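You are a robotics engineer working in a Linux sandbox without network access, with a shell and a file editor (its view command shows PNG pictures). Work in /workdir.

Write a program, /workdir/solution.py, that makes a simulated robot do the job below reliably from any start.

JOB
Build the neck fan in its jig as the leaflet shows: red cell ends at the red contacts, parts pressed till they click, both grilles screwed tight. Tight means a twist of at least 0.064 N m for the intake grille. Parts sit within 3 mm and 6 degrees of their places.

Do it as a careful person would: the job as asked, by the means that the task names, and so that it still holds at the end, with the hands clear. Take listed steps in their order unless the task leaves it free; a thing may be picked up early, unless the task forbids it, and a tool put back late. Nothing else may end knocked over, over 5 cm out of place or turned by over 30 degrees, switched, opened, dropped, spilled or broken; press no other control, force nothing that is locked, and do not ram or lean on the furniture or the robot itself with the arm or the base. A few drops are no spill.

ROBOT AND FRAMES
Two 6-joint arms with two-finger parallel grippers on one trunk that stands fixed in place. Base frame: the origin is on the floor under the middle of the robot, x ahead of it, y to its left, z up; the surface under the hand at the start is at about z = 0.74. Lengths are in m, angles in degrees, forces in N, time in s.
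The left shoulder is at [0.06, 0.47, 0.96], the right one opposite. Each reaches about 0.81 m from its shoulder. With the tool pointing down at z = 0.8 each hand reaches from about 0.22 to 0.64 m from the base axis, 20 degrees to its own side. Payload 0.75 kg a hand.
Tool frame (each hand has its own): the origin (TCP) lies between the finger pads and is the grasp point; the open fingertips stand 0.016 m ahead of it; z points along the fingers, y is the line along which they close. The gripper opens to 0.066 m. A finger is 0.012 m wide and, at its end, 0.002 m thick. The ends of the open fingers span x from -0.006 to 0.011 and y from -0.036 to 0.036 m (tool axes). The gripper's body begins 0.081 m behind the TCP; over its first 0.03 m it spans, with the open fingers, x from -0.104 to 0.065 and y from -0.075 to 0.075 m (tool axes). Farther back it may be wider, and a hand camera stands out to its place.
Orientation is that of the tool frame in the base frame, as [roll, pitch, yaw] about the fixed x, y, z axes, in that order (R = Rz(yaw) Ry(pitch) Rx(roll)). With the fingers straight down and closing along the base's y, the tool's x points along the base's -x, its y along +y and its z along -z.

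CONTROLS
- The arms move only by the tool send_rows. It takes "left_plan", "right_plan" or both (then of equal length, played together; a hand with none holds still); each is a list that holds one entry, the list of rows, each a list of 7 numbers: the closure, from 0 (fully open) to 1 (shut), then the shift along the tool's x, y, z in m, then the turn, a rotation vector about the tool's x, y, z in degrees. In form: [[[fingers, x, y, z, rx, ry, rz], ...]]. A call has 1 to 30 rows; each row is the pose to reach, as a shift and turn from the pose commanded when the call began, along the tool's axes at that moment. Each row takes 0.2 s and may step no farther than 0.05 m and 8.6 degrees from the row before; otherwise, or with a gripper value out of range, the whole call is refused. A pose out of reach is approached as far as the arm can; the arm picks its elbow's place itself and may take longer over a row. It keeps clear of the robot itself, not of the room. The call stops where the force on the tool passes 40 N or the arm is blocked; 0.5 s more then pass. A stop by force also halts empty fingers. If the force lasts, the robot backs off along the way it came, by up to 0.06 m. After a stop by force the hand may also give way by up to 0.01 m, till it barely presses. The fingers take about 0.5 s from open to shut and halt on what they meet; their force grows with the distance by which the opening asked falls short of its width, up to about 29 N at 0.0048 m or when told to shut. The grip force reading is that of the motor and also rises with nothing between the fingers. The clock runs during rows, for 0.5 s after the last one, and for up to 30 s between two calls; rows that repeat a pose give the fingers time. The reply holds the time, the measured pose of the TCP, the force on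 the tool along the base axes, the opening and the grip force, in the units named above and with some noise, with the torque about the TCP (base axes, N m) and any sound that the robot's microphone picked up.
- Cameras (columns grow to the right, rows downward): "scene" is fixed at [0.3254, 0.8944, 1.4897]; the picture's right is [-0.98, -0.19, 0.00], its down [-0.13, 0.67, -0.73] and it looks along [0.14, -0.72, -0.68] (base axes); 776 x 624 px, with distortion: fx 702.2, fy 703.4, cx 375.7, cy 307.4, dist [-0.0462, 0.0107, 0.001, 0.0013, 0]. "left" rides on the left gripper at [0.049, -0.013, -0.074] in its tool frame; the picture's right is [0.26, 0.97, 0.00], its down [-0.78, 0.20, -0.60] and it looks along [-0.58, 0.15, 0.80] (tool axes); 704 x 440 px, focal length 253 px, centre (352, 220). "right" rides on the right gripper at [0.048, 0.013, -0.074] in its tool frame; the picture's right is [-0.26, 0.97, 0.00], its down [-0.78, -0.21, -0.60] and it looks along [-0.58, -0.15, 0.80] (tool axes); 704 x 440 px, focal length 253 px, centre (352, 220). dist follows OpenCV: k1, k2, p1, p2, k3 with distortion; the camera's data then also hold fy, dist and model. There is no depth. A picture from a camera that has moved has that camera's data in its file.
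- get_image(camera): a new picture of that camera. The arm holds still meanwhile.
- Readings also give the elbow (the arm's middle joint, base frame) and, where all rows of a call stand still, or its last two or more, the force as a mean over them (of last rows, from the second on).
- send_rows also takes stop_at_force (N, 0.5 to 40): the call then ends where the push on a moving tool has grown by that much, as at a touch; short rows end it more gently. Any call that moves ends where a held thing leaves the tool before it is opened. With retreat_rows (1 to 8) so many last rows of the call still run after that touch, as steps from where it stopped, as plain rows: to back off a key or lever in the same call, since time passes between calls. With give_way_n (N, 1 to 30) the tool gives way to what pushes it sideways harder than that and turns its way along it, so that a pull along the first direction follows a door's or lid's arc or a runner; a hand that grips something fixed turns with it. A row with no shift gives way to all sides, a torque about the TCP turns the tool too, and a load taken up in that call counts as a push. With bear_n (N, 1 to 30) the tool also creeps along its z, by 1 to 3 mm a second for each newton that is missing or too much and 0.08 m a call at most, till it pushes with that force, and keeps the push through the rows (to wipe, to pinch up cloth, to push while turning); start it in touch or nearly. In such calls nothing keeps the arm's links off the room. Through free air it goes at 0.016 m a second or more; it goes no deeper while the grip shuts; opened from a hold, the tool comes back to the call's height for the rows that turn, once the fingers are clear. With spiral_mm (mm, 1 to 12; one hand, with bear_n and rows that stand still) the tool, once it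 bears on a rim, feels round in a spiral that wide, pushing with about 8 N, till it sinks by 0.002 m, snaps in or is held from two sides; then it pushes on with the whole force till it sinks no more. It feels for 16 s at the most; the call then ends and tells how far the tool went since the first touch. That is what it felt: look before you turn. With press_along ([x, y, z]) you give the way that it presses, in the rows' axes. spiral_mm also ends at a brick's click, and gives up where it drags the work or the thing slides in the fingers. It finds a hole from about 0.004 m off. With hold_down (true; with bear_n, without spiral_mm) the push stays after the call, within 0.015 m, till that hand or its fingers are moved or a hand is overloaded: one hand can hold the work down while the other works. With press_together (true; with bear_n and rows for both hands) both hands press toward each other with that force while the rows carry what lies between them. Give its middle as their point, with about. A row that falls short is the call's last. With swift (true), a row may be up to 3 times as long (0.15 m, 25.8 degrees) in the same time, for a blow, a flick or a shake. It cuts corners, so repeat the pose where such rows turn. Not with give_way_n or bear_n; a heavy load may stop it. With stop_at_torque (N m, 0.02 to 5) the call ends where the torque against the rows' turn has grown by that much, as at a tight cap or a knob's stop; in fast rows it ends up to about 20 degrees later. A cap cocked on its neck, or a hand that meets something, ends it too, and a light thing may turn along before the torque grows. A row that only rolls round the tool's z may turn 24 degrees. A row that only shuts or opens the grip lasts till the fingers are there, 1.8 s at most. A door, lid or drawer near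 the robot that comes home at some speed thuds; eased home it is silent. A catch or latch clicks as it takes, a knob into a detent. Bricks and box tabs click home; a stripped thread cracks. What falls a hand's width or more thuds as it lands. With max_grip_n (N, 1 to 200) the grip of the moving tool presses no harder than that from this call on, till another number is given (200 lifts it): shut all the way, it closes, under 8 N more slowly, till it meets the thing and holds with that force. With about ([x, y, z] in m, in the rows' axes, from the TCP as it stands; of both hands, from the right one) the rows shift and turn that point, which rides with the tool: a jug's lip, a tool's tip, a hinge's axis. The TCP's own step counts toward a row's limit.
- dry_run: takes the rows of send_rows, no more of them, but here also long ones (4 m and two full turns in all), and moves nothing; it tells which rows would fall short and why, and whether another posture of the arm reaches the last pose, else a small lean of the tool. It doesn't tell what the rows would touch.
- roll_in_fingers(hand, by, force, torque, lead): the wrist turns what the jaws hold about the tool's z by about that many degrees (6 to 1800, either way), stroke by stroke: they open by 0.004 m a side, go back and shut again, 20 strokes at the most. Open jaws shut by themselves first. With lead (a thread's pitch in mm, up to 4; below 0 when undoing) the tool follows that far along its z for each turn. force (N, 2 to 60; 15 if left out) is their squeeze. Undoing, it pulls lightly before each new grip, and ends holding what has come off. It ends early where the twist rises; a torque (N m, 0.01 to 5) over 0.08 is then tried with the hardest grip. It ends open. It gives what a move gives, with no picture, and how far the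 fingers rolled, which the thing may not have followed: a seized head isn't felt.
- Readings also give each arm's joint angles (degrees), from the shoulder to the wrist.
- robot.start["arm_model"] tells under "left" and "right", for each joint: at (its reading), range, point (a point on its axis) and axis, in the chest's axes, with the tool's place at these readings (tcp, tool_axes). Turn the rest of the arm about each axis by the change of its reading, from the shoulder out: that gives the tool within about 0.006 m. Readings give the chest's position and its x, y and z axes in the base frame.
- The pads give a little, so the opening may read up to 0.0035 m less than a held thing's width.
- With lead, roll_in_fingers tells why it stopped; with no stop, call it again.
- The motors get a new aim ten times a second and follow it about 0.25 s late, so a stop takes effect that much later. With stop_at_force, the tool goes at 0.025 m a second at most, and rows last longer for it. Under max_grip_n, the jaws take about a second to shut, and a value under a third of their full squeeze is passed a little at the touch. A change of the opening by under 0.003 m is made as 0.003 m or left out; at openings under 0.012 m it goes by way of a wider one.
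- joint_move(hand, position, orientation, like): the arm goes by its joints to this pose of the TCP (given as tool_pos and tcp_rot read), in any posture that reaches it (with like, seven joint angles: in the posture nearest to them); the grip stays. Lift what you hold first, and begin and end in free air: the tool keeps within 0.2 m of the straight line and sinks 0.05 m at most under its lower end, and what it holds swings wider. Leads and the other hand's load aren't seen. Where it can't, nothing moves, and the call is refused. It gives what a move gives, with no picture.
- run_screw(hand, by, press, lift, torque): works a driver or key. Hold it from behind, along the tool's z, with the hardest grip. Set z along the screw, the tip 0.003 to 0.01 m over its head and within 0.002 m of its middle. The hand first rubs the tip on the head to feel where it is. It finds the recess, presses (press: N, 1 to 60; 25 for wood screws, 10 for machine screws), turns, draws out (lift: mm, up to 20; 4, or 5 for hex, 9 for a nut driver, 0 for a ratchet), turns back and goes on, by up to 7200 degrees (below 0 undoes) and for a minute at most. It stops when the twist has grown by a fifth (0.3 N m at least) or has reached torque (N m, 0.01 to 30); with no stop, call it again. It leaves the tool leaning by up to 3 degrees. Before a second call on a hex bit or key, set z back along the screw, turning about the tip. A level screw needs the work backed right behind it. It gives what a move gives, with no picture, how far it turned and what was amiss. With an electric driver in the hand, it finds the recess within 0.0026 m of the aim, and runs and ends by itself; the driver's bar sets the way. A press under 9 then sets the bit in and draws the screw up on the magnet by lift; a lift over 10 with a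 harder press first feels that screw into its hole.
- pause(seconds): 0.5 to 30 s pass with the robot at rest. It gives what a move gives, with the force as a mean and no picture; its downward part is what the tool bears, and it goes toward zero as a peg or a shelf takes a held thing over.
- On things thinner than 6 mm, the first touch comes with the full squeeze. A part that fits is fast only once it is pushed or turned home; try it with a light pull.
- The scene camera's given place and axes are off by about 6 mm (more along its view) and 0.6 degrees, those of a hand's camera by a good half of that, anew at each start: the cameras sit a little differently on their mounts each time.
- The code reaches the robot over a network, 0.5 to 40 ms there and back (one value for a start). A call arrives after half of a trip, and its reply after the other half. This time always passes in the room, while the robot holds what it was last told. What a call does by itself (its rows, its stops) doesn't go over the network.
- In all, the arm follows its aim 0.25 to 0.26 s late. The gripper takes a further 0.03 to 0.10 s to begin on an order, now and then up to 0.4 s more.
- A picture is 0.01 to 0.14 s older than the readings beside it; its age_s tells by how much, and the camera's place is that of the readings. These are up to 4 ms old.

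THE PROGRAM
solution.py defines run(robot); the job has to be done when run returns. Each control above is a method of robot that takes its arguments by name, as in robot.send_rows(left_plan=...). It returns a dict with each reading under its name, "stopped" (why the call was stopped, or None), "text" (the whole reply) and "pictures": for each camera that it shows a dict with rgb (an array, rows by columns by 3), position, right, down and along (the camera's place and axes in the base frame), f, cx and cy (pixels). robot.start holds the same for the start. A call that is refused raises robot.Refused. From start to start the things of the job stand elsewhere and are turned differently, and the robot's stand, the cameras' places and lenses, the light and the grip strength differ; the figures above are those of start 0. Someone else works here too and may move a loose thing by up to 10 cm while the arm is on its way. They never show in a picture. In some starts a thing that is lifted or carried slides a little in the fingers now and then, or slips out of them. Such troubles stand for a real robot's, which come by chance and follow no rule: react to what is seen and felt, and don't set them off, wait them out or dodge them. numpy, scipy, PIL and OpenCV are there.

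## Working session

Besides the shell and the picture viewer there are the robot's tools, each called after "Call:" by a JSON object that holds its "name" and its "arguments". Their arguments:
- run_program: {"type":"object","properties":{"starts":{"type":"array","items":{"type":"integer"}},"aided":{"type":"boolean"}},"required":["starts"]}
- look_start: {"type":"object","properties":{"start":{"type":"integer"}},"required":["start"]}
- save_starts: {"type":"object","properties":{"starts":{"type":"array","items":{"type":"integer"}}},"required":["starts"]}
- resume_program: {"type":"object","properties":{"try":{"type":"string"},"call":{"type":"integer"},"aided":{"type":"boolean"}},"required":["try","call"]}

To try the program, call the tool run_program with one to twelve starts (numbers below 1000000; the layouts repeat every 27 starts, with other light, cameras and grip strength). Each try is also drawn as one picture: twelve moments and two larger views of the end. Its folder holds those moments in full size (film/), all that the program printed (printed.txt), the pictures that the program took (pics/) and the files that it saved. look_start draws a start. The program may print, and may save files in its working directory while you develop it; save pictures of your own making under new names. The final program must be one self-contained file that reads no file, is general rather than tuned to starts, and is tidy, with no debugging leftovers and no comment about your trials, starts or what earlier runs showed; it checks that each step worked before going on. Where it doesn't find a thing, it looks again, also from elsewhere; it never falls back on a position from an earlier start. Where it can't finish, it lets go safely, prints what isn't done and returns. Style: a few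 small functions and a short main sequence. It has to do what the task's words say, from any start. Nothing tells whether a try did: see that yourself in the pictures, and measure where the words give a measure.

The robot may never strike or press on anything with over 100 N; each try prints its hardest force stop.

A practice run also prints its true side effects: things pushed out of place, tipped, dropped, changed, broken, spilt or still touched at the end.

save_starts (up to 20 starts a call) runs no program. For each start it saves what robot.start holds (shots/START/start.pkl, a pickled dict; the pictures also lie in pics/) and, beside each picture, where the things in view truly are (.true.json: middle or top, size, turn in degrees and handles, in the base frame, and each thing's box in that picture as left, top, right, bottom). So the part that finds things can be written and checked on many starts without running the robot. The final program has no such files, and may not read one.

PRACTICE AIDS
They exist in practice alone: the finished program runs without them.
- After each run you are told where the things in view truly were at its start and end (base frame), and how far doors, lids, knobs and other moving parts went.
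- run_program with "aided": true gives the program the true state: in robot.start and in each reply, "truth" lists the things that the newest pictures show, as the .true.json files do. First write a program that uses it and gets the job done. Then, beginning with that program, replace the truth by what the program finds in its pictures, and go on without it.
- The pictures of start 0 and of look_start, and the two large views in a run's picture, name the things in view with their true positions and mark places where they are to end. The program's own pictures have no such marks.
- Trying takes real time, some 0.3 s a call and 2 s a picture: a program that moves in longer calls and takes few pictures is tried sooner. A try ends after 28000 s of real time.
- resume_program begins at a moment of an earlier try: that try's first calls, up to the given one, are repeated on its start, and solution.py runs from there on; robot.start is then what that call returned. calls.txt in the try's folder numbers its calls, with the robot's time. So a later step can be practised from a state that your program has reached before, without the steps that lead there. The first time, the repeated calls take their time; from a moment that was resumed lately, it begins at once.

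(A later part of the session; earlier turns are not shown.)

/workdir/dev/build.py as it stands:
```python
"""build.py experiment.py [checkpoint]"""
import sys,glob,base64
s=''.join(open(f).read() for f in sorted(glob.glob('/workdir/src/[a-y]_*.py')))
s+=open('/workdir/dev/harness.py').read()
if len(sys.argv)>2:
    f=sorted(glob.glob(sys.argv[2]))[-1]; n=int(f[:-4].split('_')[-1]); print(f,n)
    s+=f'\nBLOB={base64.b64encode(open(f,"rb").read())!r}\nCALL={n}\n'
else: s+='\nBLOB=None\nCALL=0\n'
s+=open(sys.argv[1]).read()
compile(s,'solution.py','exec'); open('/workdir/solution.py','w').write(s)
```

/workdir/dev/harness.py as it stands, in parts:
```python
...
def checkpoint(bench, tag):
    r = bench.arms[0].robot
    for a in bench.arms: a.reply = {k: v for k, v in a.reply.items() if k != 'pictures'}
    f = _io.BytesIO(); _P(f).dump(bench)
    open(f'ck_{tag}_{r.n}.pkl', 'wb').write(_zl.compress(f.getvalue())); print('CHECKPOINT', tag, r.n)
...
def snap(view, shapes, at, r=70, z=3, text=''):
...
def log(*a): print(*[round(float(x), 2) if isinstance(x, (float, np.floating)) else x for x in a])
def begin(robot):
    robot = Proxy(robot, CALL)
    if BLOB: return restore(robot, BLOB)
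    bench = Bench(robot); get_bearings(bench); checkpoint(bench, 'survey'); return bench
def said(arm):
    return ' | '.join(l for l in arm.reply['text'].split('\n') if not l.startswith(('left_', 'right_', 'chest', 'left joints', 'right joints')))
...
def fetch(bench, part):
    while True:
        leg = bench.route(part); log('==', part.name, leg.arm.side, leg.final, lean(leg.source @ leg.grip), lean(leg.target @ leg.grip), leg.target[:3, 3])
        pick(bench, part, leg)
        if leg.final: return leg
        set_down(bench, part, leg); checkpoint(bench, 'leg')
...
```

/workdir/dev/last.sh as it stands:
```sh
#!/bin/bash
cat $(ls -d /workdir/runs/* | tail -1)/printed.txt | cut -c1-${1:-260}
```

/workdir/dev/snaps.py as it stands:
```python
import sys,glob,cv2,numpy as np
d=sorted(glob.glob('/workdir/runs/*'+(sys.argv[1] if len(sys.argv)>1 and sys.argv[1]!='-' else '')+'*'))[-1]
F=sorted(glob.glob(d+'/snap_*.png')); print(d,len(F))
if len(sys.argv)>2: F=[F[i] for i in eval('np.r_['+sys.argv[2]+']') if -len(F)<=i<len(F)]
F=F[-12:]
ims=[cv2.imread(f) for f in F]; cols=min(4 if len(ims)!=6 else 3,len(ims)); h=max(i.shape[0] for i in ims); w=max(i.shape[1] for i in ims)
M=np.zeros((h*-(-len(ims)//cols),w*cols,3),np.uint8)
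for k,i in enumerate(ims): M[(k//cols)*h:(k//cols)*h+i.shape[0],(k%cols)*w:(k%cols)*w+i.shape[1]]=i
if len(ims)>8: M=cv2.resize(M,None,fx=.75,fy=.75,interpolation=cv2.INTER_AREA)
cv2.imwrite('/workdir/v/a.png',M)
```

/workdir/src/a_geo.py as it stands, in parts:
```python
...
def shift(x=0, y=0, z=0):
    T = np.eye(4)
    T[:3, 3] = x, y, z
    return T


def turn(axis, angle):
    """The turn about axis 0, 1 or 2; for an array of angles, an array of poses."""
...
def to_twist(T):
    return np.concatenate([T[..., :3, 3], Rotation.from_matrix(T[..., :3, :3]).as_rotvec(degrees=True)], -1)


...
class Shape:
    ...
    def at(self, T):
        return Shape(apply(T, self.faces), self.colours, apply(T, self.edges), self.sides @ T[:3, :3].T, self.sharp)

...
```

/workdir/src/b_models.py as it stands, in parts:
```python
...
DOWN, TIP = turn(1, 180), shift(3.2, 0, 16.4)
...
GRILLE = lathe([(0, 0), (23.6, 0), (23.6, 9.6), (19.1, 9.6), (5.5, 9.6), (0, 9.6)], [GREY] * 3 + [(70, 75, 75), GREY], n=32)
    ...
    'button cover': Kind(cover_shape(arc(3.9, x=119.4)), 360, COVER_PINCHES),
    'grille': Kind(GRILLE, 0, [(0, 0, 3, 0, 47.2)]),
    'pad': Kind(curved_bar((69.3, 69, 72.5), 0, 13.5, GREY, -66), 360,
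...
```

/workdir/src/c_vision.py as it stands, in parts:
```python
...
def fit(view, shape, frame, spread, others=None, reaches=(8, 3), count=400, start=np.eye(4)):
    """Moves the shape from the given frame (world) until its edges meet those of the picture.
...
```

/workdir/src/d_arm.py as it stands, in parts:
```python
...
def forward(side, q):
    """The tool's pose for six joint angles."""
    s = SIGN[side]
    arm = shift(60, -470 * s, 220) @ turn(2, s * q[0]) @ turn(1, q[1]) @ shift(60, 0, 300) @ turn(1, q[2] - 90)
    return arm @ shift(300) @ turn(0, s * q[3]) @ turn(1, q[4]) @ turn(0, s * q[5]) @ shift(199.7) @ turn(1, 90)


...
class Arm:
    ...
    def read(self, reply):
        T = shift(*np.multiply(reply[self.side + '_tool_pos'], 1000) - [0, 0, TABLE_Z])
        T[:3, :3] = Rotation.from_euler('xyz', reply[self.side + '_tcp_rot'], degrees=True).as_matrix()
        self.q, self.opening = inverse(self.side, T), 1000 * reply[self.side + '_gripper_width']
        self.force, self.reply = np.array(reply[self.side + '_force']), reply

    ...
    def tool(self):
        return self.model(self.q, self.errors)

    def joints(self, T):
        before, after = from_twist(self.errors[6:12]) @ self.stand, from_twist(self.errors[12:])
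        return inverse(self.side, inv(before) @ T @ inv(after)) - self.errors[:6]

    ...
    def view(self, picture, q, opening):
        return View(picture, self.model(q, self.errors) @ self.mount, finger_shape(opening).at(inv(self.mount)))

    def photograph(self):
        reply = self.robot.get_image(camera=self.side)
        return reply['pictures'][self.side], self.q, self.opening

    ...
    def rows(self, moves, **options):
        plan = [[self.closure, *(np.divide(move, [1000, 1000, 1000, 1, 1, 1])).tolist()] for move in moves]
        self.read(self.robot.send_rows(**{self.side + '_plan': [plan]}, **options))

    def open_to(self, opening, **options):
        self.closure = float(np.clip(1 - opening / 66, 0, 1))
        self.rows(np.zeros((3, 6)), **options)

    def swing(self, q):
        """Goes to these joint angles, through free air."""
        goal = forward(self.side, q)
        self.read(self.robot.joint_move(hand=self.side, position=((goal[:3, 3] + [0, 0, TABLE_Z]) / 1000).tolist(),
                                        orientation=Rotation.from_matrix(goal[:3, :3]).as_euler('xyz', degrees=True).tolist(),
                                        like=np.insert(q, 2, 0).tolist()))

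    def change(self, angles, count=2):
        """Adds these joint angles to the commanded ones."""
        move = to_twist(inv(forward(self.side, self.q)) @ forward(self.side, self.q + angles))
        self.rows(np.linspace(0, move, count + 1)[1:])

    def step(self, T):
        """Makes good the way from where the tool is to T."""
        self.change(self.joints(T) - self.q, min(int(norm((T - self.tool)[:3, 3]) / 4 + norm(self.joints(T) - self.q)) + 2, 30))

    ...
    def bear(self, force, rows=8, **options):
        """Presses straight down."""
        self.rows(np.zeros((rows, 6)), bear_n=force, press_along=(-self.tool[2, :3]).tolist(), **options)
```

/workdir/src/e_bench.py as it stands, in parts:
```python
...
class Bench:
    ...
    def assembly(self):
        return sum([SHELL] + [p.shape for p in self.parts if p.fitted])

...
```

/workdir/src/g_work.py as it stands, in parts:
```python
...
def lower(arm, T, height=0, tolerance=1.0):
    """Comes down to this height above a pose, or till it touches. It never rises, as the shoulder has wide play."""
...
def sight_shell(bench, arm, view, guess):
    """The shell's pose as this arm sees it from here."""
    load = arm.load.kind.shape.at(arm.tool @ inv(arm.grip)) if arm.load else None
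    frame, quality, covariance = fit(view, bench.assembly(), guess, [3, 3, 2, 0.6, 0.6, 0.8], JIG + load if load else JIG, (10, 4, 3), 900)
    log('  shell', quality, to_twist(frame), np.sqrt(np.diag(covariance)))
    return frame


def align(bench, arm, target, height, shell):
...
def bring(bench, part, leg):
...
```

View /workdir/v/a.png

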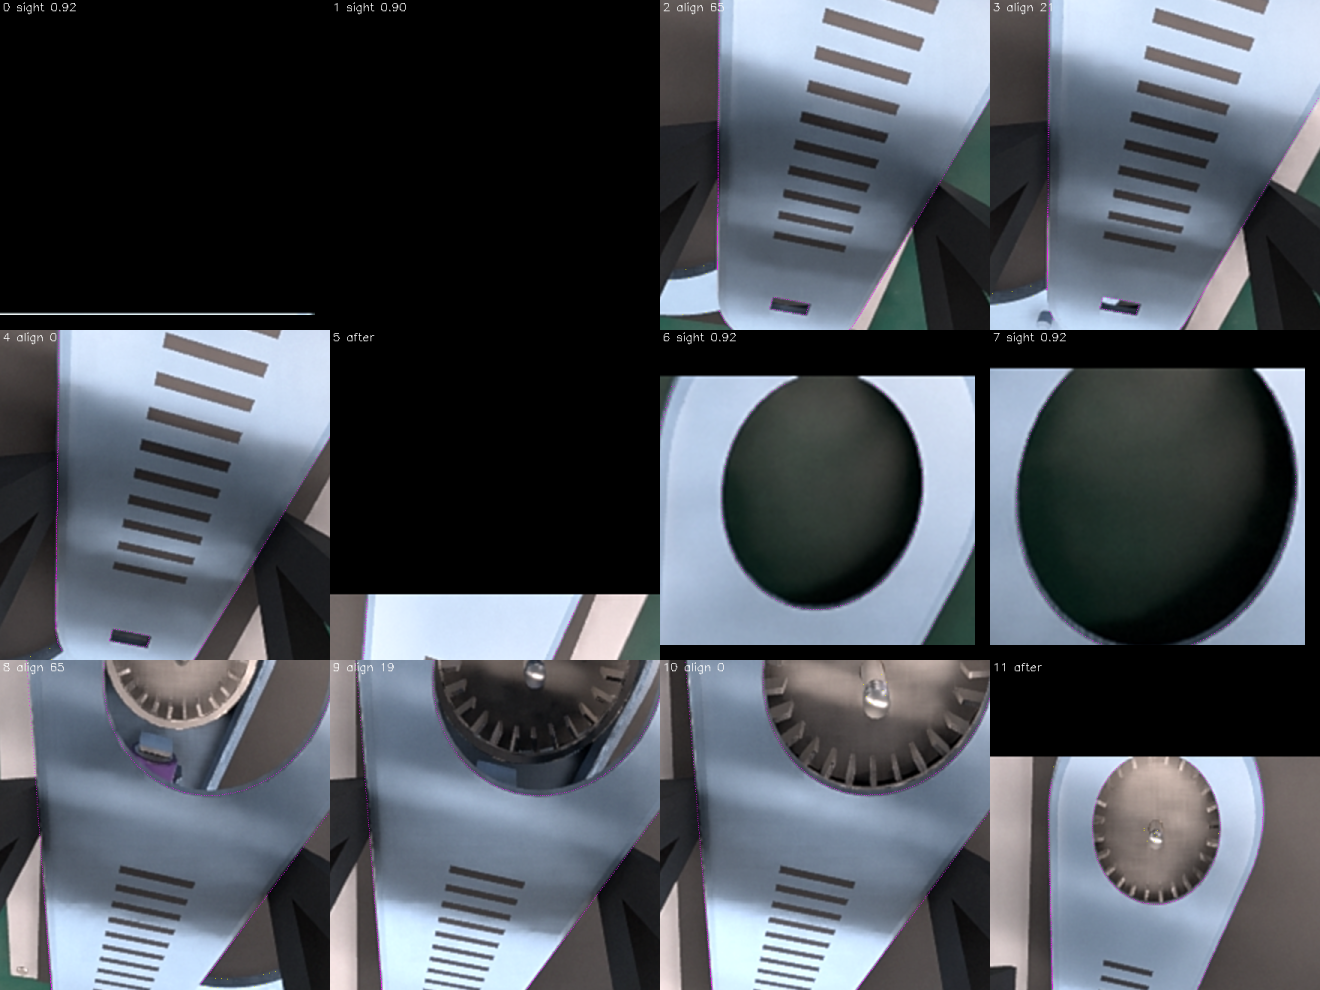

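```bash
cd /workdir; sed -i "s/'grille': Kind(GRILLE, 0, \[(0, 0, 3, 0, 47.2)\])/'grille': Kind(GRILLE, 0, [(-2.5, 0, 3, 0, 47.2)])/" src/b_models.py; cd dev;  cat > x2.py <<'E'
def run(robot):
    bench=begin(robot)
    part = bench.parts[10]; leg = fetch(bench, part); arm = leg.arm
    shell = bring(bench, part, leg)
    def off(): return (arm.tool @ inv(arm.grip) - shell @ leg.target)[:3, 3]
    lower(arm, shell @ leg.target @ arm.grip, -3, 3); log('  touch', off(), arm.force, said(arm))
    shell = align(bench, arm, leg.target, 0, shell)
    bench.keep=(shell,leg.target,arm.side)
    checkpoint(bench,'on10')
    for k in range(6):
        arm.read(arm.robot.roll_in_fingers(hand=arm.side,by=360,force=12,torque=0.07,lead=1.0)); log(off(),arm.force,arm.reply[arm.side+'_moment'],said(arm))
        shell = align(bench, arm, leg.target, 0, shell)
        if 'twist' in said(arm) and 'rose' in said(arm): break
E
python build.py x2.py '/workdir/runs/026_start2/ck_done9_*'
```

```text
/workdir/runs/026_start2/ck_done9_672.pkl 672
```

Call:
{"name": "resume_program", "arguments": {"try": "026_start2", "call": 672}}

```text
start 2: the program ran to its end; ended at 1198 s after 89 calls; force stops 0; side effects: neck grille1 is still touched; picture: runs/027_start2/film.png
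truly, at the start (base frame, m): blower motor middle [0.502, -0.107, 0.745], turned 146.0 degrees; white impeller middle [0.324, -0.132, 0.749], turned 173.0 degrees; purple cell middle [0.31, 0.344, 0.754], turned -92.0 degrees; charge board middle [0.361, 0.248, 0.748], turned -135.0 degrees; socket cover middle [0.505, 0.26, 0.749], turned -90.0 degrees; intake grille middle [0.488, -0.166, 0.745], turned -92.0 degrees; blower motor middle [0.302, -0.211, 0.745], turned -140.0 degrees; white impeller middle [0.411, -0.204, 0.749], turned 155.0 degrees; purple cell middle [0.308, 0.3, 0.754], turned -92.0 degrees; switch board middle [0.252, -0.275, 0.746], turned -100.0 degrees; button cover middle [0.454, 0.423, 0.749], turned -118.0 degrees; intake grille middle [0.337, -0.318, 0.745], turned -15.0 degrees; orange button middle [0.281, -0.018, 0.745], turned 13.0 degrees; neck pad middle [0.577, -0.243, 0.747], turned -102.0 degrees; neck fan shell middle [0.454, 0.07, 0.765], turned -90.0 degrees; cell cradle middle [0.309, 0.323, 0.744], turned -92.0 degrees
truly, at the end (base frame, m): white impeller middle [0.371, 0.137, 0.762], turned 134.0 degrees; socket cover middle [0.425, 0.137, 0.767], turned -90.0 degrees; intake grille middle [0.371, 0.137, 0.783], turned 73.0 degrees; white impeller middle [0.37, 0.005, 0.762], turned 109.0 degrees; button cover middle [0.425, 0.005, 0.767], turned -90.0 degrees; intake grille middle [0.337, -0.318, 0.745], turned -15.0 degrees; neck pad middle [0.577, -0.243, 0.747], turned -102.0 degrees; neck fan shell middle [0.454, 0.07, 0.765], turned -90.0 degrees; cell cradle middle [0.309, 0.322, 0.744], turned -92.0 degrees; leaflet middle [0.75, 0.095, 0.873], turned -83.0 degrees
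.9  -0.05]
  shell 0.79 [-0.26  0.46  0.87 -0.15  0.23  0.18] [0.15 0.14 0.35 0.15 0.14 0.1 ]
  offset [ 0.08  2.13 11.43  1.9   0.65 -0.15]
   lower 8.5 2.0/3.0/1 1.7/2.8/1 0.4/2.7/1 0.5/0.9/1 0.5/0.8/0 0.5/0.2/1
   lower -3 0.5/11.7/1 1.7/10.9/2 0.6/6.9/2 0.6/5.5/7
  touch [-0.52  0.46  2.36] [0.  2.9 6.8] t: 1144.9
  load 0.57 0.88 [-0.1  -0.    0.14 -0.84  0.62  0.14]
  shell 0.82 [-0.56  0.98  0.61 -0.16  0.15  0.21] [0.13 0.13 0.28 0.14 0.12 0.09]
  offset [-0.07 -0.06  2.44  2.82  0.69 -0.29]
CHECKPOINT on10 749
[ 2.79 -7.48  7.21] [ 1.2 -1.2 -0.5] [-0.03, 0.06, -0.01] t: 1186.4 | fingers rolled: 160.0 | strokes: 2 | stopped: the grip shut on nothing
  load 0.21 0.72 [ 0.25  0.92  0.39  0.06  2.84 -0.18]
  shell 0.41 [0.3  1.57 0.67 0.21 0.24 0.11] [0.17 0.1  0.26 0.18 0.13 0.11]
  offset [ 1.66 -6.75  6.27  5.1   2.4  20.42]
[ 1.56 -6.46  6.04] [ 1.  -0.7 -0.1] [-0.02, 0.02, 0.02] t: 1188.7 | fingers rolled: 0.0 | strokes: 0 | stopped: the jaws are shut, and hold nothing
  load 0.25 0.7 [-0.96  0.35  0.84  0.75  1.4  -0.08]
  shell 0.44 [-0.28  1.61  0.9   0.19  0.43 -0.22] [0.16 0.1  0.25 0.16 0.13 0.09]
  offset [ 2.47 -6.51  4.91  5.31  3.89 20.87]
[ 2.48 -6.3   4.76] [ 0.6 -1.6  2.6] [0.05, 0.08, -0.02] t: 1191.0 | fingers rolled: 0.0 | strokes: 0 | stopped: the jaws are shut, and hold nothing
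  load 0.23 0.72 [ 0.42  0.03  1.23 -0.09  0.54 -0.08]
  shell 0.44 [ 0.03  1.79  0.77  0.27  0.35 -0.05] [0.17 0.1  0.26 0.17 0.12 0.1 ]
  offset [ 1.94 -6.07  3.6   5.71  4.32 20.89]
[ 1.96 -6.08  3.46] [ 1.8 -1.8  2.3] [0.04, 0.03, -0.02] t: 1193.3 | fingers rolled: 0.0 | strokes: 0 | stopped: the jaws are shut, and hold nothing
  load 0.25 0.74 [ 0.46  0.17  0.6   0.29  1.87 -0.04]
  shell 0.45 [0.01 1.78 0.68 0.31 0.51 0.  ] [0.17 0.1  0.25 0.16 0.15 0.09]
  offset [ 1.32 -5.58  2.89  6.49  5.86 20.91]
[ 1.34 -5.6   2.85] [ 1.1 -1.4  2. ] [0.03, 0.03, -0.05] t: 1195.7 | fingers rolled: 0.0 | strokes: 0 | stopped: the jaws are shut, and hold nothing
  load 0.24 0.75 [ 0.01  1.01  1.17  0.43  5.96 -0.18]
  shell 0.44 [-0.16  1.79  0.7   0.26  0.36 -0.14] [0.16 0.1  0.25 0.16 0.13 0.1 ]
  offset [ 1.01 -4.3   1.56  9.64 11.18 21.35]
[ 1.01 -4.35  1.55] [ 0.  -1.8  2.3] [0.03, 0.08, 0.0] t: 1198.0 | fingers rolled: 0.0 | strokes: 0 | stopped: the jaws are shut, and hold nothing
  load 0.28 0.76 [0.39 0.19 0.06 0.87 4.59 0.04]
  shell 0.47 [-0.22  1.69  0.83  0.19  0.39 -0.16] [0.15 0.1  0.25 0.16 0.12 0.09]
  offset [-0.01 -3.75  1.34 11.55 15.47 21.36]
```

```bash
cd /workdir; dev/last.sh 500| grep -v rise | head -60; cd dev; python snaps.py
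```

```text
== grille right False 0.07 0.0 [-125.    0.    0.]
  sight grille 0.77 0.79 [ 0.69  0.6   0.12  0.09 -0.21  0.  ]
   lower 13.73 0.3/10.2/2 0.4/7.3/2 0.1/4.1/1 0.8/1.5/2 1.7/-1.1/2
  sight grille 0.64 0.75 [-0.02 -0.02 -0.02  0.03 -0.3   0.  ]
   lower 0.5 3.5/9.7/1 0.2/7.1/-0 0.7/5.5/2 1.9/0.4/2 0.8/0.4/2
  closed 45.2 47.2 33.2
  lifted 45.2
  load 0.48 0.44 [ 0.04  0.33 -0.27 -0.31 -0.9  -0.13]
   lower -6 2.3/11.4/1 0.8/6.9/0 0.6/6.2/4 0.6/5.9/8
  down [-124.41    0.26   -0.1     0.31   -0.07   44.57] [1.1 1.7 8.5]
  eased [1.1 2.9 4.9]
CHECKPOINT leg 707
== grille left True 0.0 0.0 [ 0.  66.  35.2]
  sight grille 0.79 0.71 [-0.55  0.91 -0.42 -0.03 -0.14 -0.  ]
   lower 13.67 0.7/10.5/1 1.4/6.5/1 0.2/4.9/1 0.4/1.6/2 1.5/-0.6/1
  sight grille 0.66 0.64 [-0.53  0.26  0.71 -0.1  -0.01  0.  ]
   lower 0.5 1.9/11.1/2 0.6/9.0/2 0.9/4.6/2 0.1/1.4/2 0.6/0.2/2
  closed 46.8 47.2 33.1
  lifted 46.8
  load 0.58 0.8 [-0.48  0.21  0.75  0.55 -2.42 -0.13]
  shell 0.78 [0.02 0.63 0.39 0.18 0.02 0.07] [0.19 0.23 0.55 0.24 0.19 0.1 ]
  offset [-4.52  4.81 52.72 -1.07 -0.28  0.54]
   lower 14 1.8/11.9/1 0.7/8.0/1 0.7/6.2/1 1.0/3.3/2 0.9/1.4/2 2.2/-2.4/1
  load 0.6 0.9 [-0.07 -0.13 -0.01 -0.07  0.9  -0.05]
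  shell 0.79 [-0.26  0.46  0.87 -0.15  0.23  0.18] [0.15 0.14 0.35 0.15 0.14 0.1 ]
  offset [ 0.08  2.13 11.43  1.9   0.65 -0.15]
   lower 8.5 2.0/3.0/1 1.7/2.8/1 0.4/2.7/1 0.5/0.9/1 0.5/0.8/0 0.5/0.2/1
   lower -3 0.5/11.7/1 1.7/10.9/2 0.6/6.9/2 0.6/5.5/7
  touch [-0.52  0.46  2.36] [0.  2.9 6.8] t: 1144.9
  load 0.57 0.88 [-0.1  -0.    0.14 -0.84  0.62  0.14]
  shell 0.82 [-0.56  0.98  0.61 -0.16  0.15  0.21] [0.13 0.13 0.28 0.14 0.12 0.09]
  offset [-0.07 -0.06  2.44  2.82  0.69 -0.29]
CHECKPOINT on10 749
[ 2.79 -7.48  7.21] [ 1.2 -1.2 -0.5] [-0.03, 0.06, -0.01] t: 1186.4 | fingers rolled: 160.0 | strokes: 2 | stopped: the grip shut on nothing
  load 0.21 0.72 [ 0.25  0.92  0.39  0.06  2.84 -0.18]
  shell 0.41 [0.3  1.57 0.67 0.21 0.24 0.11] [0.17 0.1  0.26 0.18 0.13 0.11]
  offset [ 1.66 -6.75  6.27  5.1   2.4  20.42]
[ 1.56 -6.46  6.04] [ 1.  -0.7 -0.1] [-0.02, 0.02, 0.02] t: 1188.7 | fingers rolled: 0.0 | strokes: 0 | stopped: the jaws are shut, and hold nothing
  load 0.25 0.7 [-0.96  0.35  0.84  0.75  1.4  -0.08]
  shell 0.44 [-0.28  1.61  0.9   0.19  0.43 -0.22] [0.16 0.1  0.25 0.16 0.13 0.09]
  offset [ 2.47 -6.51  4.91  5.31  3.89 20.87]
[ 2.48 -6.3   4.76] [ 0.6 -1.6  2.6] [0.05, 0.08, -0.02] t: 1191.0 | fingers rolled: 0.0 | strokes: 0 | stopped: the jaws are shut, and hold nothing
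  load 0.23 0.72 [ 0.42  0.03  1.23 -0.09  0.54 -0.08]
  shell 0.44 [ 0.03  1.79  0.77  0.27  0.35 -0.05] [0.17 0.1  0.26 0.17 0.12 0.1 ]
  offset [ 1.94 -6.07  3.6   5.71  4.32 20.89]
[ 1.96 -6.08  3.46] [ 1.8 -1.8  2.3] [0.04, 0.03, -0.02] t: 1193.3 | fingers rolled: 0.0 | strokes: 0 | stopped: the jaws are shut, and hold nothing
  load 0.25 0.74 [ 0.46  0.17  0.6   0.29  1.87 -0.04]
  shell 0.45 [0.01 1.78 0.68 0.31 0.51 0.  ] [0.17 0.1  0.25 0.16 0.15 0.09]
  offset [ 1.32 -5.58  2.89  6.49  5.86 20.91]
[ 1.34 -5.6   2.85] [ 1.1 -1.4  2. ] [0.03, 0.03, -0.05] t: 1195.7 | fingers rolled: 0.0 | strokes: 0 | stopped: the jaws are shut, and hold nothing
  load 0.24 0.75 [ 0.01  1.01  1.17  0.43  5.96 -0.18]
  shell 0.44 [-0.16  1.79  0.7   0.26  0.36 -0.14] [0.16 0.1  0.25 0.16 0.13 0.1 ]
  offset [ 1.01 -4.3   1.56  9.64 11.18 21.35]
[ 1.01 -4.35  1.55] [ 0.  -1.8  2.3] [0.03, 0.08, 0.0] t: 1198.0 | fingers rolled: 0.0 | strokes: 0 | stopped: the jaws are shut, and hold nothing
  load 0.28 0.76 [0.39 0.19 0.06 0.87 4.59 0.04]
  shell 0.47 [-0.22  1.69  0.83  0.19  0.39 -0.16] [0.15 0.1  0.25 0.16 0.12 0.09]
  offset [-0.01 -3.75  1.34 11.55 15.47 21.36]
/workdir/runs/027_start2 13
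```

View /workdir/v/a.png

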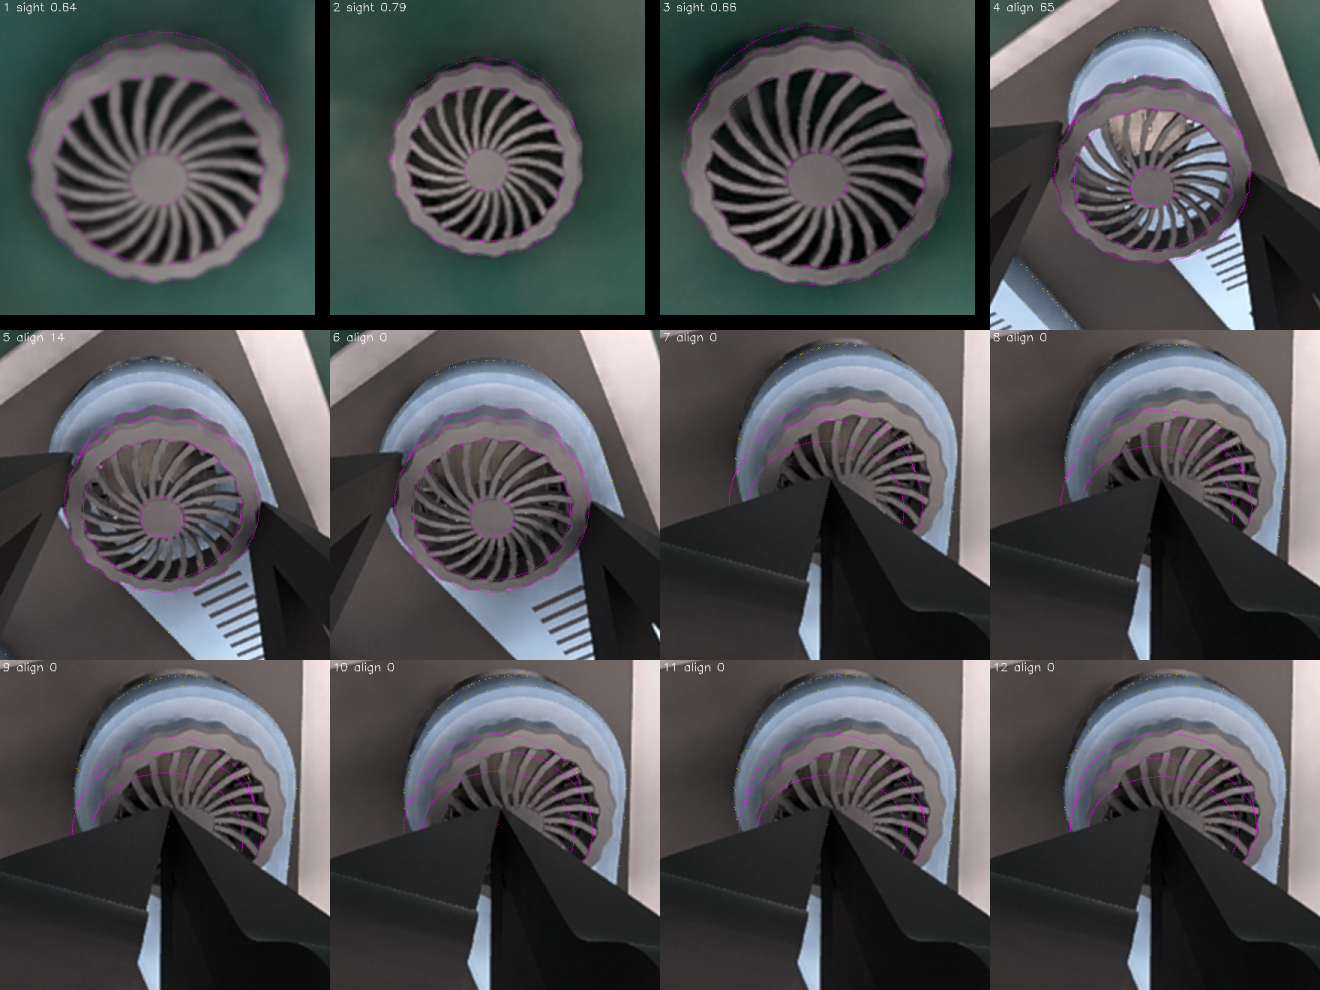

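```bash
cd /workdir/dev;  cat > x5.py <<'E'
def run(robot):
    bench=begin(robot); shell,target,side=bench.keep; arm=bench.arms[0]; part=arm.load
    def off(): return (arm.tool @ inv(arm.grip) - shell @ target)[:3, 3]
    def show(t): log(t,off(),arm.q[5],arm.opening,arm.force,arm.reply[arm.side+'_moment'],said(arm))
    def roll(a,n,**o): arm.rows(np.linspace(0,[0,0,0,0,0,a],n+1)[1:],**o)
    show('start'); total=0
    for stroke in range(5):
        while arm.q[5]>-110:
            q=arm.q[5]; roll(45,5,bear_n=3,stop_at_torque=.07); total+=q-arm.q[5]; show(f'{total:.0f}')
            if arm.reply['stopped'] or abs(arm.q[5])>150: break
        if arm.reply['stopped']: break
        arm.bear(1); show('eased'); arm.open_to(56); show('open')
        roll(arm.q[5]-130,12); show('back')
        v=arm.view(*arm.photograph()); X=sight_shell(bench,arm,v,shell)
        F,q,c=fit(v,GRILLE,X@target@shift(z=2),[1,1,3,2,2,.1],bench.assembly().at(X)); log('  INSPECT',q,to_twist(inv(X)@F)); snap(v,[GRILLE.at(F),bench.assembly().at(X)],F[:3,3],110,2)
        shell=X
        T=F@turn(2,0); want=shift(*(F[:3,3]-(arm.tool@inv(arm.grip))[:3,3]))@arm.tool
        lower(arm,want,0); arm.open_to(0); show('closed')
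    checkpoint(bench,'tight')
E
python build.py x5.py '/workdir/runs/027_start2/ck_on10_*'
```

```text
/workdir/runs/027_start2/ck_on10_749.pkl 749
```

Call:
{"name": "resume_program", "arguments": {"try": "027_start2", "call": 749}}

```text
start 2: the program ran to its end; ended at 1162 s after 11 calls; force stops 0; side effects: neck cover1 is still touched; neck grille1 is still touched; picture: runs/028_start2/film.png
truly, at the start (base frame, m): blower motor middle [0.502, -0.107, 0.745], turned 146.0 degrees; white impeller middle [0.324, -0.132, 0.749], turned 173.0 degrees; purple cell middle [0.31, 0.344, 0.754], turned -92.0 degrees; charge board middle [0.361, 0.248, 0.748], turned -135.0 degrees; socket cover middle [0.505, 0.26, 0.749], turned -90.0 degrees; intake grille middle [0.488, -0.166, 0.745], turned -92.0 degrees; blower motor middle [0.302, -0.211, 0.745], turned -140.0 degrees; white impeller middle [0.411, -0.204, 0.749], turned 155.0 degrees; purple cell middle [0.308, 0.3, 0.754], turned -92.0 degrees; switch board middle [0.252, -0.275, 0.746], turned -100.0 degrees; button cover middle [0.454, 0.423, 0.749], turned -118.0 degrees; intake grille middle [0.337, -0.318, 0.745], turned -15.0 degrees; orange button middle [0.281, -0.018, 0.745], turned 13.0 degrees; neck pad middle [0.577, -0.243, 0.747], turned -102.0 degrees; neck fan shell middle [0.454, 0.07, 0.765], turned -90.0 degrees; cell cradle middle [0.309, 0.323, 0.744], turned -92.0 degrees
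truly, at the end (base frame, m): white impeller middle [0.371, 0.135, 0.762], turned 134.0 degrees; charge board middle [0.49, 0.135, 0.764], turned -91.0 degrees; socket cover middle [0.425, 0.135, 0.767], turned -90.0 degrees; intake grille middle [0.371, 0.135, 0.783], turned 90.0 degrees; white impeller middle [0.371, 0.003, 0.762], turned 109.0 degrees; button cover middle [0.425, 0.003, 0.767], turned -90.0 degrees; intake grille middle [0.337, -0.318, 0.745], turned -15.0 degrees; neck pad middle [0.577, -0.243, 0.747], turned -102.0 degrees; neck fan shell middle [0.454, 0.069, 0.765], turned -90.0 degrees; cell cradle middle [0.309, 0.322, 0.744], turned -92.0 degrees; leaflet middle [0.75, 0.095, 0.873], turned -83.0 degrees
start [0.04 0.15 2.24] 3.73 46.8 [-0.2  3.4  6.8] [-0.04, 0.1, 0.04] taken
44 [ 0.05 -1.4   0.94] -40.53 46.8 [-2.8  2.   4.6] [-0.03, -0.51, 0.11] t: 1147.3
90 [-0.52 -1.17  0.06] -85.78 47.2 [-0.8  1.9  7.4] [-0.22, -0.35, 0.05] t: 1148.8
134 [-0.76 -0.66 -0.01] -130.53 47.2 [-2.4  0.5  4.9] [0.24, -0.04, 0.07] t: 1150.3
eased [-0.75 -0.65 -0.01] -130.71 47.2 [0.1 0.7 2.8] [0.0, -0.01, 0.03] t: 1152.4
open [-1.3  -1.01 -0.38] -130.97 56.0 [-0.5  1.1  1.6] [0.0, -0.04, 0.05] t: 1153.7
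back [-2.42  0.83 -2.17] 128.89 56.0 [0.3 0.6 1. ] [0.02, 0.1, -0.03] t: 1156.6
  shell 0.82 [-0.47 -0.51  1.58 -1.34 -0.07  0.11] [0.35 0.26 1.   0.3  0.49 0.14]
  INSPECT 0.57 [  0.22  65.89  38.03   1.42   0.31 -45.  ]
   lower 0 3.2/-4.6/1 2.1/-4.7/1 0.9/-4.8/2
closed [ 0.3   0.57 -2.08] 129.55 46.0 [ 1.5 -0.9  5.5] [0.13, 0.42, 0.0] t: 1160.0
164 [ 0.65  0.6  -2.5 ] 99.72 46.0 [-0.3  0.5  4.4] [-0.28, -0.36, -0.07] t: 1162.0 | stopped in row 4 (left hand): the torque grew by the amount asked; the commanded pose is now the measured one
CHECKPOINT tight 760
```

```bash
cd /workdir; dev/last.sh 250| head -40
```

```text
start [0.04 0.15 2.24] 3.73 46.8 [-0.2  3.4  6.8] [-0.04, 0.1, 0.04] taken
44 [ 0.05 -1.4   0.94] -40.53 46.8 [-2.8  2.   4.6] [-0.03, -0.51, 0.11] t: 1147.3
90 [-0.52 -1.17  0.06] -85.78 47.2 [-0.8  1.9  7.4] [-0.22, -0.35, 0.05] t: 1148.8
134 [-0.76 -0.66 -0.01] -130.53 47.2 [-2.4  0.5  4.9] [0.24, -0.04, 0.07] t: 1150.3
eased [-0.75 -0.65 -0.01] -130.71 47.2 [0.1 0.7 2.8] [0.0, -0.01, 0.03] t: 1152.4
open [-1.3  -1.01 -0.38] -130.97 56.0 [-0.5  1.1  1.6] [0.0, -0.04, 0.05] t: 1153.7
back [-2.42  0.83 -2.17] 128.89 56.0 [0.3 0.6 1. ] [0.02, 0.1, -0.03] t: 1156.6
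  shell 0.82 [-0.47 -0.51  1.58 -1.34 -0.07  0.11] [0.35 0.26 1.   0.3  0.49 0.14]
  INSPECT 0.57 [  0.22  65.89  38.03   1.42   0.31 -45.  ]
   lower 0 3.2/-4.6/1 2.1/-4.7/1 0.9/-4.8/2
closed [ 0.3   0.57 -2.08] 129.55 46.0 [ 1.5 -0.9  5.5] [0.13, 0.42, 0.0] t: 1160.0
164 [ 0.65  0.6  -2.5 ] 99.72 46.0 [-0.3  0.5  4.4] [-0.28, -0.36, -0.07] t: 1162.0 | stopped in row 4 (left hand): the torque grew by the amount asked; the commanded pose is now the measured one
CHECKPOINT tight 760
```

```bash
cd /workdir/dev;  cat > x5.py <<'E'
def orbit(arm, centre, angle, **o):
    poses = shift(*centre) @ turn(2, np.linspace(0, angle, int(abs(angle) / 8.3) + 2)[1:]) @ shift(*-centre) @ arm.tool
    arm.rows(to_twist(inv(forward(arm.side, arm.q)) @ np.array([forward(arm.side, q) for q in arm.joints(poses)])) if abs(angle)<170 else None, **o)
def run(robot):
    bench=begin(robot); shell,target,side=bench.keep; arm=bench.arms[0]; part=arm.load
    def off(): return (arm.tool @ inv(arm.grip) - shell @ target)[:3, 3]
    def show(t): log(t,off(),arm.q[5],arm.opening,arm.force,arm.reply[arm.side+'_moment'],said(arm))
    show('start'); total=0
    T0=shell@target@arm.grip
    c=(shell@target)[:3,3]
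    first=shift(*c)@turn(2,80)@shift(*-c)@T0
    arm.change([0,-.5,0,0,0,0]); show('relaxed')
    for stroke in range(16):
        q=arm.q[5]; orbit(arm,c,-160 if stroke else -80,stop_at_torque=.07); total+=q-arm.q[5]; show(f'{total:.0f}')
        if arm.reply['stopped']: break
        arm.open_to(66)
        arm.step(shift(z=22)@arm.tool); arm.swing(arm.joints(shift(z=30)@first))
        v=arm.view(*arm.photograph()); X=sight_shell(bench,arm,v,shell)
        F,q,_=fit(v,GRILLE,X@target@shift(z=2),[.3,.3,3,1,1,.1],bench.assembly().at(X)); log('  INSPECT',q,to_twist(inv(X)@F)); snap(v,[GRILLE.at(F),bench.assembly().at(X)],F[:3,3],110,2)
        lower(arm,first,3); arm.change([0,-.8,0,0,0,0]); arm.open_to(0); show('closed')
    checkpoint(bench,'tight')
E
python build.py x5.py '/workdir/runs/027_start2/ck_on10_*'
```

```text
/workdir/runs/027_start2/ck_on10_749.pkl 749
```

Call:
{"name": "resume_program", "arguments": {"try": "027_start2", "call": 749}}

```text
start 2: the program ran to its end; ended at 1317 s after 104 calls; force stops 0; side effects: neck grille1 is still touched; picture: runs/029_start2/film.png
truly, at the start (base frame, m): blower motor middle [0.502, -0.107, 0.745], turned 146.0 degrees; white impeller middle [0.324, -0.132, 0.749], turned 173.0 degrees; purple cell middle [0.31, 0.344, 0.754], turned -92.0 degrees; charge board middle [0.361, 0.248, 0.748], turned -135.0 degrees; socket cover middle [0.505, 0.26, 0.749], turned -90.0 degrees; intake grille middle [0.488, -0.166, 0.745], turned -92.0 degrees; blower motor middle [0.302, -0.211, 0.745], turned -140.0 degrees; white impeller middle [0.411, -0.204, 0.749], turned 155.0 degrees; purple cell middle [0.308, 0.3, 0.754], turned -92.0 degrees; switch board middle [0.252, -0.275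, 0.746], turned -100.0 degrees; button cover middle [0.454, 0.423, 0.749], turned -118.0 degrees; intake grille middle [0.337, -0.318, 0.745], turned -15.0 degrees; orange button middle [0.281, -0.018, 0.745], turned 13.0 degrees; neck pad middle [0.577, -0.243, 0.747], turned -102.0 degrees; neck fan shell middle [0.454, 0.07, 0.765], turned -90.0 degrees; cell cradle middle [0.309, 0.323, 0.744], turned -92.0 degrees
truly, at the end (base frame, m): white impeller middle [0.371, 0.136, 0.764], turned 134.0 degrees; socket cover middle [0.425, 0.136, 0.768], turned -90.0 degrees; intake grille middle [0.371, 0.136, 0.783], turned -105.0 degrees; white impeller middle [0.371, 0.004, 0.765], turned 109.0 degrees; button cover middle [0.426, 0.004, 0.769], turned -90.0 degrees; intake grille middle [0.337, -0.318, 0.745], turned -15.0 degrees; neck pad middle [0.577, -0.243, 0.747], turned -102.0 degrees; neck fan shell middle [0.454, 0.07, 0.766], turned -90.0 degrees; cell cradle middle [0.309, 0.322, 0.744], turned -92.0 degrees; leaflet middle [0.75, 0.095, 0.873], turned -83.0 degrees
, 0.06, 0.09] t: 1175.3
  shell 0.71 [ 0.81  1.08  0.4  -0.38 -0.15 -0.16] [0.42 0.22 0.34 0.36 0.27 0.22]
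  INSPECT 0.65 [  0.12  66.12  37.35  -0.93   0.69 -45.  ]
   lower 3 2.0/14.2/0 1.5/12.0/1 0.9/8.2/1 1.3/5.0/2 0.3/3.2/2 0.8/0.4/2
closed [ 0.7  -0.05  3.43] 81.14 45.6 [-1.5  2.1 -0.4] [0.04, 0.02, 0.06] t: 1191.4
391 [ 1.48 -0.43  3.12] -75.52 45.6 [ 1.1 -2.   1.5] [-0.08, -0.08, 0.11] t: 1198.8
  shell 0.76 [ 0.48  0.29  0.51 -0.11 -0.03  0.07] [0.33 0.18 0.33 0.34 0.26 0.19]
  INSPECT 0.68 [  0.15  66.2   36.77  -1.55   0.44 -45.  ]
   lower 3 1.6/15.0/2 1.0/12.0/2 2.8/7.0/1 0.6/4.4/1 0.5/1.5/1 0.7/0.2/1
closed [-0.1   0.39  3.14] 81.53 46.8 [-2.2  1.8 -0.7] [-0.02, -0.06, -0.08] t: 1214.4
548 [ 1.52 -0.17  6.1 ] -75.48 46.8 [-0.5  0.2 -0.2] [0.19, 0.24, 0.12] t: 1222.9
  shell 0.73 [ 0.47  1.5   0.21 -0.34 -0.2  -0.19] [0.39 0.19 0.34 0.34 0.26 0.19]
  INSPECT 0.66 [  0.16  66.08  36.97  -0.84   0.39 -45.  ]
   lower 3 0.4/13.5/0 1.9/13.6/2 1.5/11.2/2 1.0/8.2/2 2.7/3.9/1 0.9/3.2/1 0.9/1.0/1 0.6/0.2/1
closed [ 0.38 -0.23  3.03] 80.49 45.6 [ 0.8 -1.1  0.5] [0.06, -0.04, 0.01] t: 1240.1
703 [1.7  0.86 5.56] -74.26 45.6 [ 0.3 -1.1 -1.7] [0.21, 0.21, 0.13] t: 1247.5
  shell 0.7 [ 0.76  1.61  0.42 -0.29 -0.1  -0.24] [0.4  0.21 0.35 0.36 0.27 0.21]
  INSPECT 0.68 [  0.19  66.24  36.13  -1.43   0.19 -45.  ]
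   lower 3 0.5/12.2/-1 1.1/11.2/0 0.3/9.7/0 0.7/7.7/1 0.2/4.5/1 0.3/2.1/2 0.3/-0.2/1
closed [-0.31 -0.12  2.79] 80.92 45.2 [ 2.2 -2.5  0.1] [0.03, -0.01, -0.06] t: 1263.8
859 [2.44 1.17 5.04] -75.14 45.2 [ 1.6 -1.8 -1.1] [0.09, 0.18, 0.1] t: 1271.5
  shell 0.66 [ 0.67  1.43  0.27 -0.05 -0.04 -0.26] [0.39 0.21 0.35 0.36 0.28 0.2 ]
  INSPECT 0.66 [ -0.05  66.31  35.99  -0.52  -0.47 -45.  ]
   lower 3 0.1/13.0/0 0.6/12.6/1 0.5/11.1/1 1.0/8.5/2 1.2/4.5/1 0.8/2.0/2 0.7/1.9/1 0.6/-0.3/1
closed [-0.98  0.41  2.69] 80.96 46.4 [-0.3  0.3 -0.5] [0.16, 0.13, 0.01] t: 1288.8
1015 [2.21 1.26 2.41] -75.12 46.0 [ 0.5 -1.4  2.3] [-0.11, -0.25, 0.13] t: 1297.3
  shell 0.63 [1.03 1.44 0.82 0.1  0.37 0.02] [0.42 0.23 0.37 0.4  0.29 0.24]
  INSPECT 0.68 [  0.08  66.47  34.93  -0.31  -0.43 -45.  ]
   lower 3 0.6/13.7/0 0.4/12.4/1 0.3/10.8/2 0.4/7.1/3 0.6/3.7/2 0.9/1.3/2 0.5/0.7/0
closed [-0.45  0.29  3.5 ] 81.93 46.4 [ 2.  -3.2  0.3] [0.12, 0.1, 0.01] t: 1313.6
1062 [0.26 0.42 4.96] 34.71 46.4 [ 2.1 -2.3  0. ] [0.21, 0.02, -0.24] t: 1317.2 | stopped in row 7 (left hand): the torque grew by the amount asked; the commanded pose is now the measured one
CHECKPOINT tight 853
```

```bash
cd /workdir; dev/last.sh 200| grep -v shell | head -70
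```

```text
start [ 0.03 -0.05  2.44] 3.74 46.8 [-1.2  3.   5.4] [-0.01, 0.11, 0.04] taken
relaxed [ 0.17 -0.37  2.35] 3.77 46.8 [-0.8  2.8  1.5] [-0.08, -0.06, -0.03] t: 1145.9
76 [ 0.92 -0.91  1.29] -72.65 46.8 [ 1.5 -1.   4.4] [0.19, 0.27, 0.08] t: 1149.4
  INSPECT 0.64 [ -0.04  66.3   37.62  -0.85   0.9  -45.  ]
   lower 3 9.2/12.8/-2 2.9/13.3/-1 0.6/13.3/0 1.9/13.5/1 1.2/12.2/1 1.9/10.2/2 1.6/5.4/1 1.0/2.6/1 2.3/2.0/2 0.5/1.6/2 0.5/1.3/1 0.8/0.6/2
closed [1.51 0.14 3.61] 82.12 45.6 [ 2.2 -2.6  0.1] [0.07, 0.05, -0.08] t: 1168.4
235 [ 0.91 -0.25  3.26] -76.14 45.6 [ 4.1 -3.4 -1.3] [0.02, 0.06, 0.09] t: 1175.3
  INSPECT 0.65 [  0.12  66.12  37.35  -0.93   0.69 -45.  ]
   lower 3 2.0/14.2/0 1.5/12.0/1 0.9/8.2/1 1.3/5.0/2 0.3/3.2/2 0.8/0.4/2
closed [ 0.7  -0.05  3.43] 81.14 45.6 [-1.5  2.1 -0.4] [0.04, 0.02, 0.06] t: 1191.4
391 [ 1.48 -0.43  3.12] -75.52 45.6 [ 1.1 -2.   1.5] [-0.08, -0.08, 0.11] t: 1198.8
  INSPECT 0.68 [  0.15  66.2   36.77  -1.55   0.44 -45.  ]
   lower 3 1.6/15.0/2 1.0/12.0/2 2.8/7.0/1 0.6/4.4/1 0.5/1.5/1 0.7/0.2/1
closed [-0.1   0.39  3.14] 81.53 46.8 [-2.2  1.8 -0.7] [-0.02, -0.06, -0.08] t: 1214.4
548 [ 1.52 -0.17  6.1 ] -75.48 46.8 [-0.5  0.2 -0.2] [0.19, 0.24, 0.12] t: 1222.9
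  INSPECT 0.66 [  0.16  66.08  36.97  -0.84   0.39 -45.  ]
   lower 3 0.4/13.5/0 1.9/13.6/2 1.5/11.2/2 1.0/8.2/2 2.7/3.9/1 0.9/3.2/1 0.9/1.0/1 0.6/0.2/1
closed [ 0.38 -0.23  3.03] 80.49 45.6 [ 0.8 -1.1  0.5] [0.06, -0.04, 0.01] t: 1240.1
703 [1.7  0.86 5.56] -74.26 45.6 [ 0.3 -1.1 -1.7] [0.21, 0.21, 0.13] t: 1247.5
  INSPECT 0.68 [  0.19  66.24  36.13  -1.43   0.19 -45.  ]
   lower 3 0.5/12.2/-1 1.1/11.2/0 0.3/9.7/0 0.7/7.7/1 0.2/4.5/1 0.3/2.1/2 0.3/-0.2/1
closed [-0.31 -0.12  2.79] 80.92 45.2 [ 2.2 -2.5  0.1] [0.03, -0.01, -0.06] t: 1263.8
859 [2.44 1.17 5.04] -75.14 45.2 [ 1.6 -1.8 -1.1] [0.09, 0.18, 0.1] t: 1271.5
  INSPECT 0.66 [ -0.05  66.31  35.99  -0.52  -0.47 -45.  ]
   lower 3 0.1/13.0/0 0.6/12.6/1 0.5/11.1/1 1.0/8.5/2 1.2/4.5/1 0.8/2.0/2 0.7/1.9/1 0.6/-0.3/1
closed [-0.98  0.41  2.69] 80.96 46.4 [-0.3  0.3 -0.5] [0.16, 0.13, 0.01] t: 1288.8
1015 [2.21 1.26 2.41] -75.12 46.0 [ 0.5 -1.4  2.3] [-0.11, -0.25, 0.13] t: 1297.3
  INSPECT 0.68 [  0.08  66.47  34.93  -0.31  -0.43 -45.  ]
   lower 3 0.6/13.7/0 0.4/12.4/1 0.3/10.8/2 0.4/7.1/3 0.6/3.7/2 0.9/1.3/2 0.5/0.7/0
closed [-0.45  0.29  3.5 ] 81.93 46.4 [ 2.  -3.2  0.3] [0.12, 0.1, 0.01] t: 1313.6
1062 [0.26 0.42 4.96] 34.71 46.4 [ 2.1 -2.3  0. ] [0.21, 0.02, -0.24] t: 1317.2 | stopped in row 7 (left hand): the torque grew by the amount asked; the commanded pose is now the measured one
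CHECKPOINT tight 853
```

```bash
cd /workdir/dev;  cat > x6.py <<'E'
def run(robot):
    bench=begin(robot); shell,target,side=bench.keep; arm=bench.arms[0]; part=arm.load
    def off(): return (arm.tool @ inv(arm.grip) - shell @ target)[:3, 3]
    def show(t): log(t,off(),arm.q[5],arm.opening,arm.force,arm.reply[arm.side+'_moment'],said(arm))
    def pic(t):
        v=arm.view(*arm.photograph()); snap(v,[],(arm.tool@TIP)[:3,3],140,2,t)
    arm.change([0,.6,0,0,0,0]); show('start'); pic('0')
    for k in range(22):
        arm.rows([[0,0,0,0,0,1],[0,0,0,0,0,2],[0,0,0,0,0,2],[0,0,0,0,0,2]]); show(2*k+2)
        if k in (5,12,21): pic(str(2*k+2))
    for k in range(14):
        arm.rows([[0,0,0,0,0,-1],[0,0,0,0,0,-2],[0,0,0,0,0,-2],[0,0,0,0,0,-2]]); show(-2*k-2)
E
python build.py x6.py '/workdir/runs/029_start2/ck_tight_*'
```

```text
/workdir/runs/029_start2/ck_tight_853.pkl 853
```

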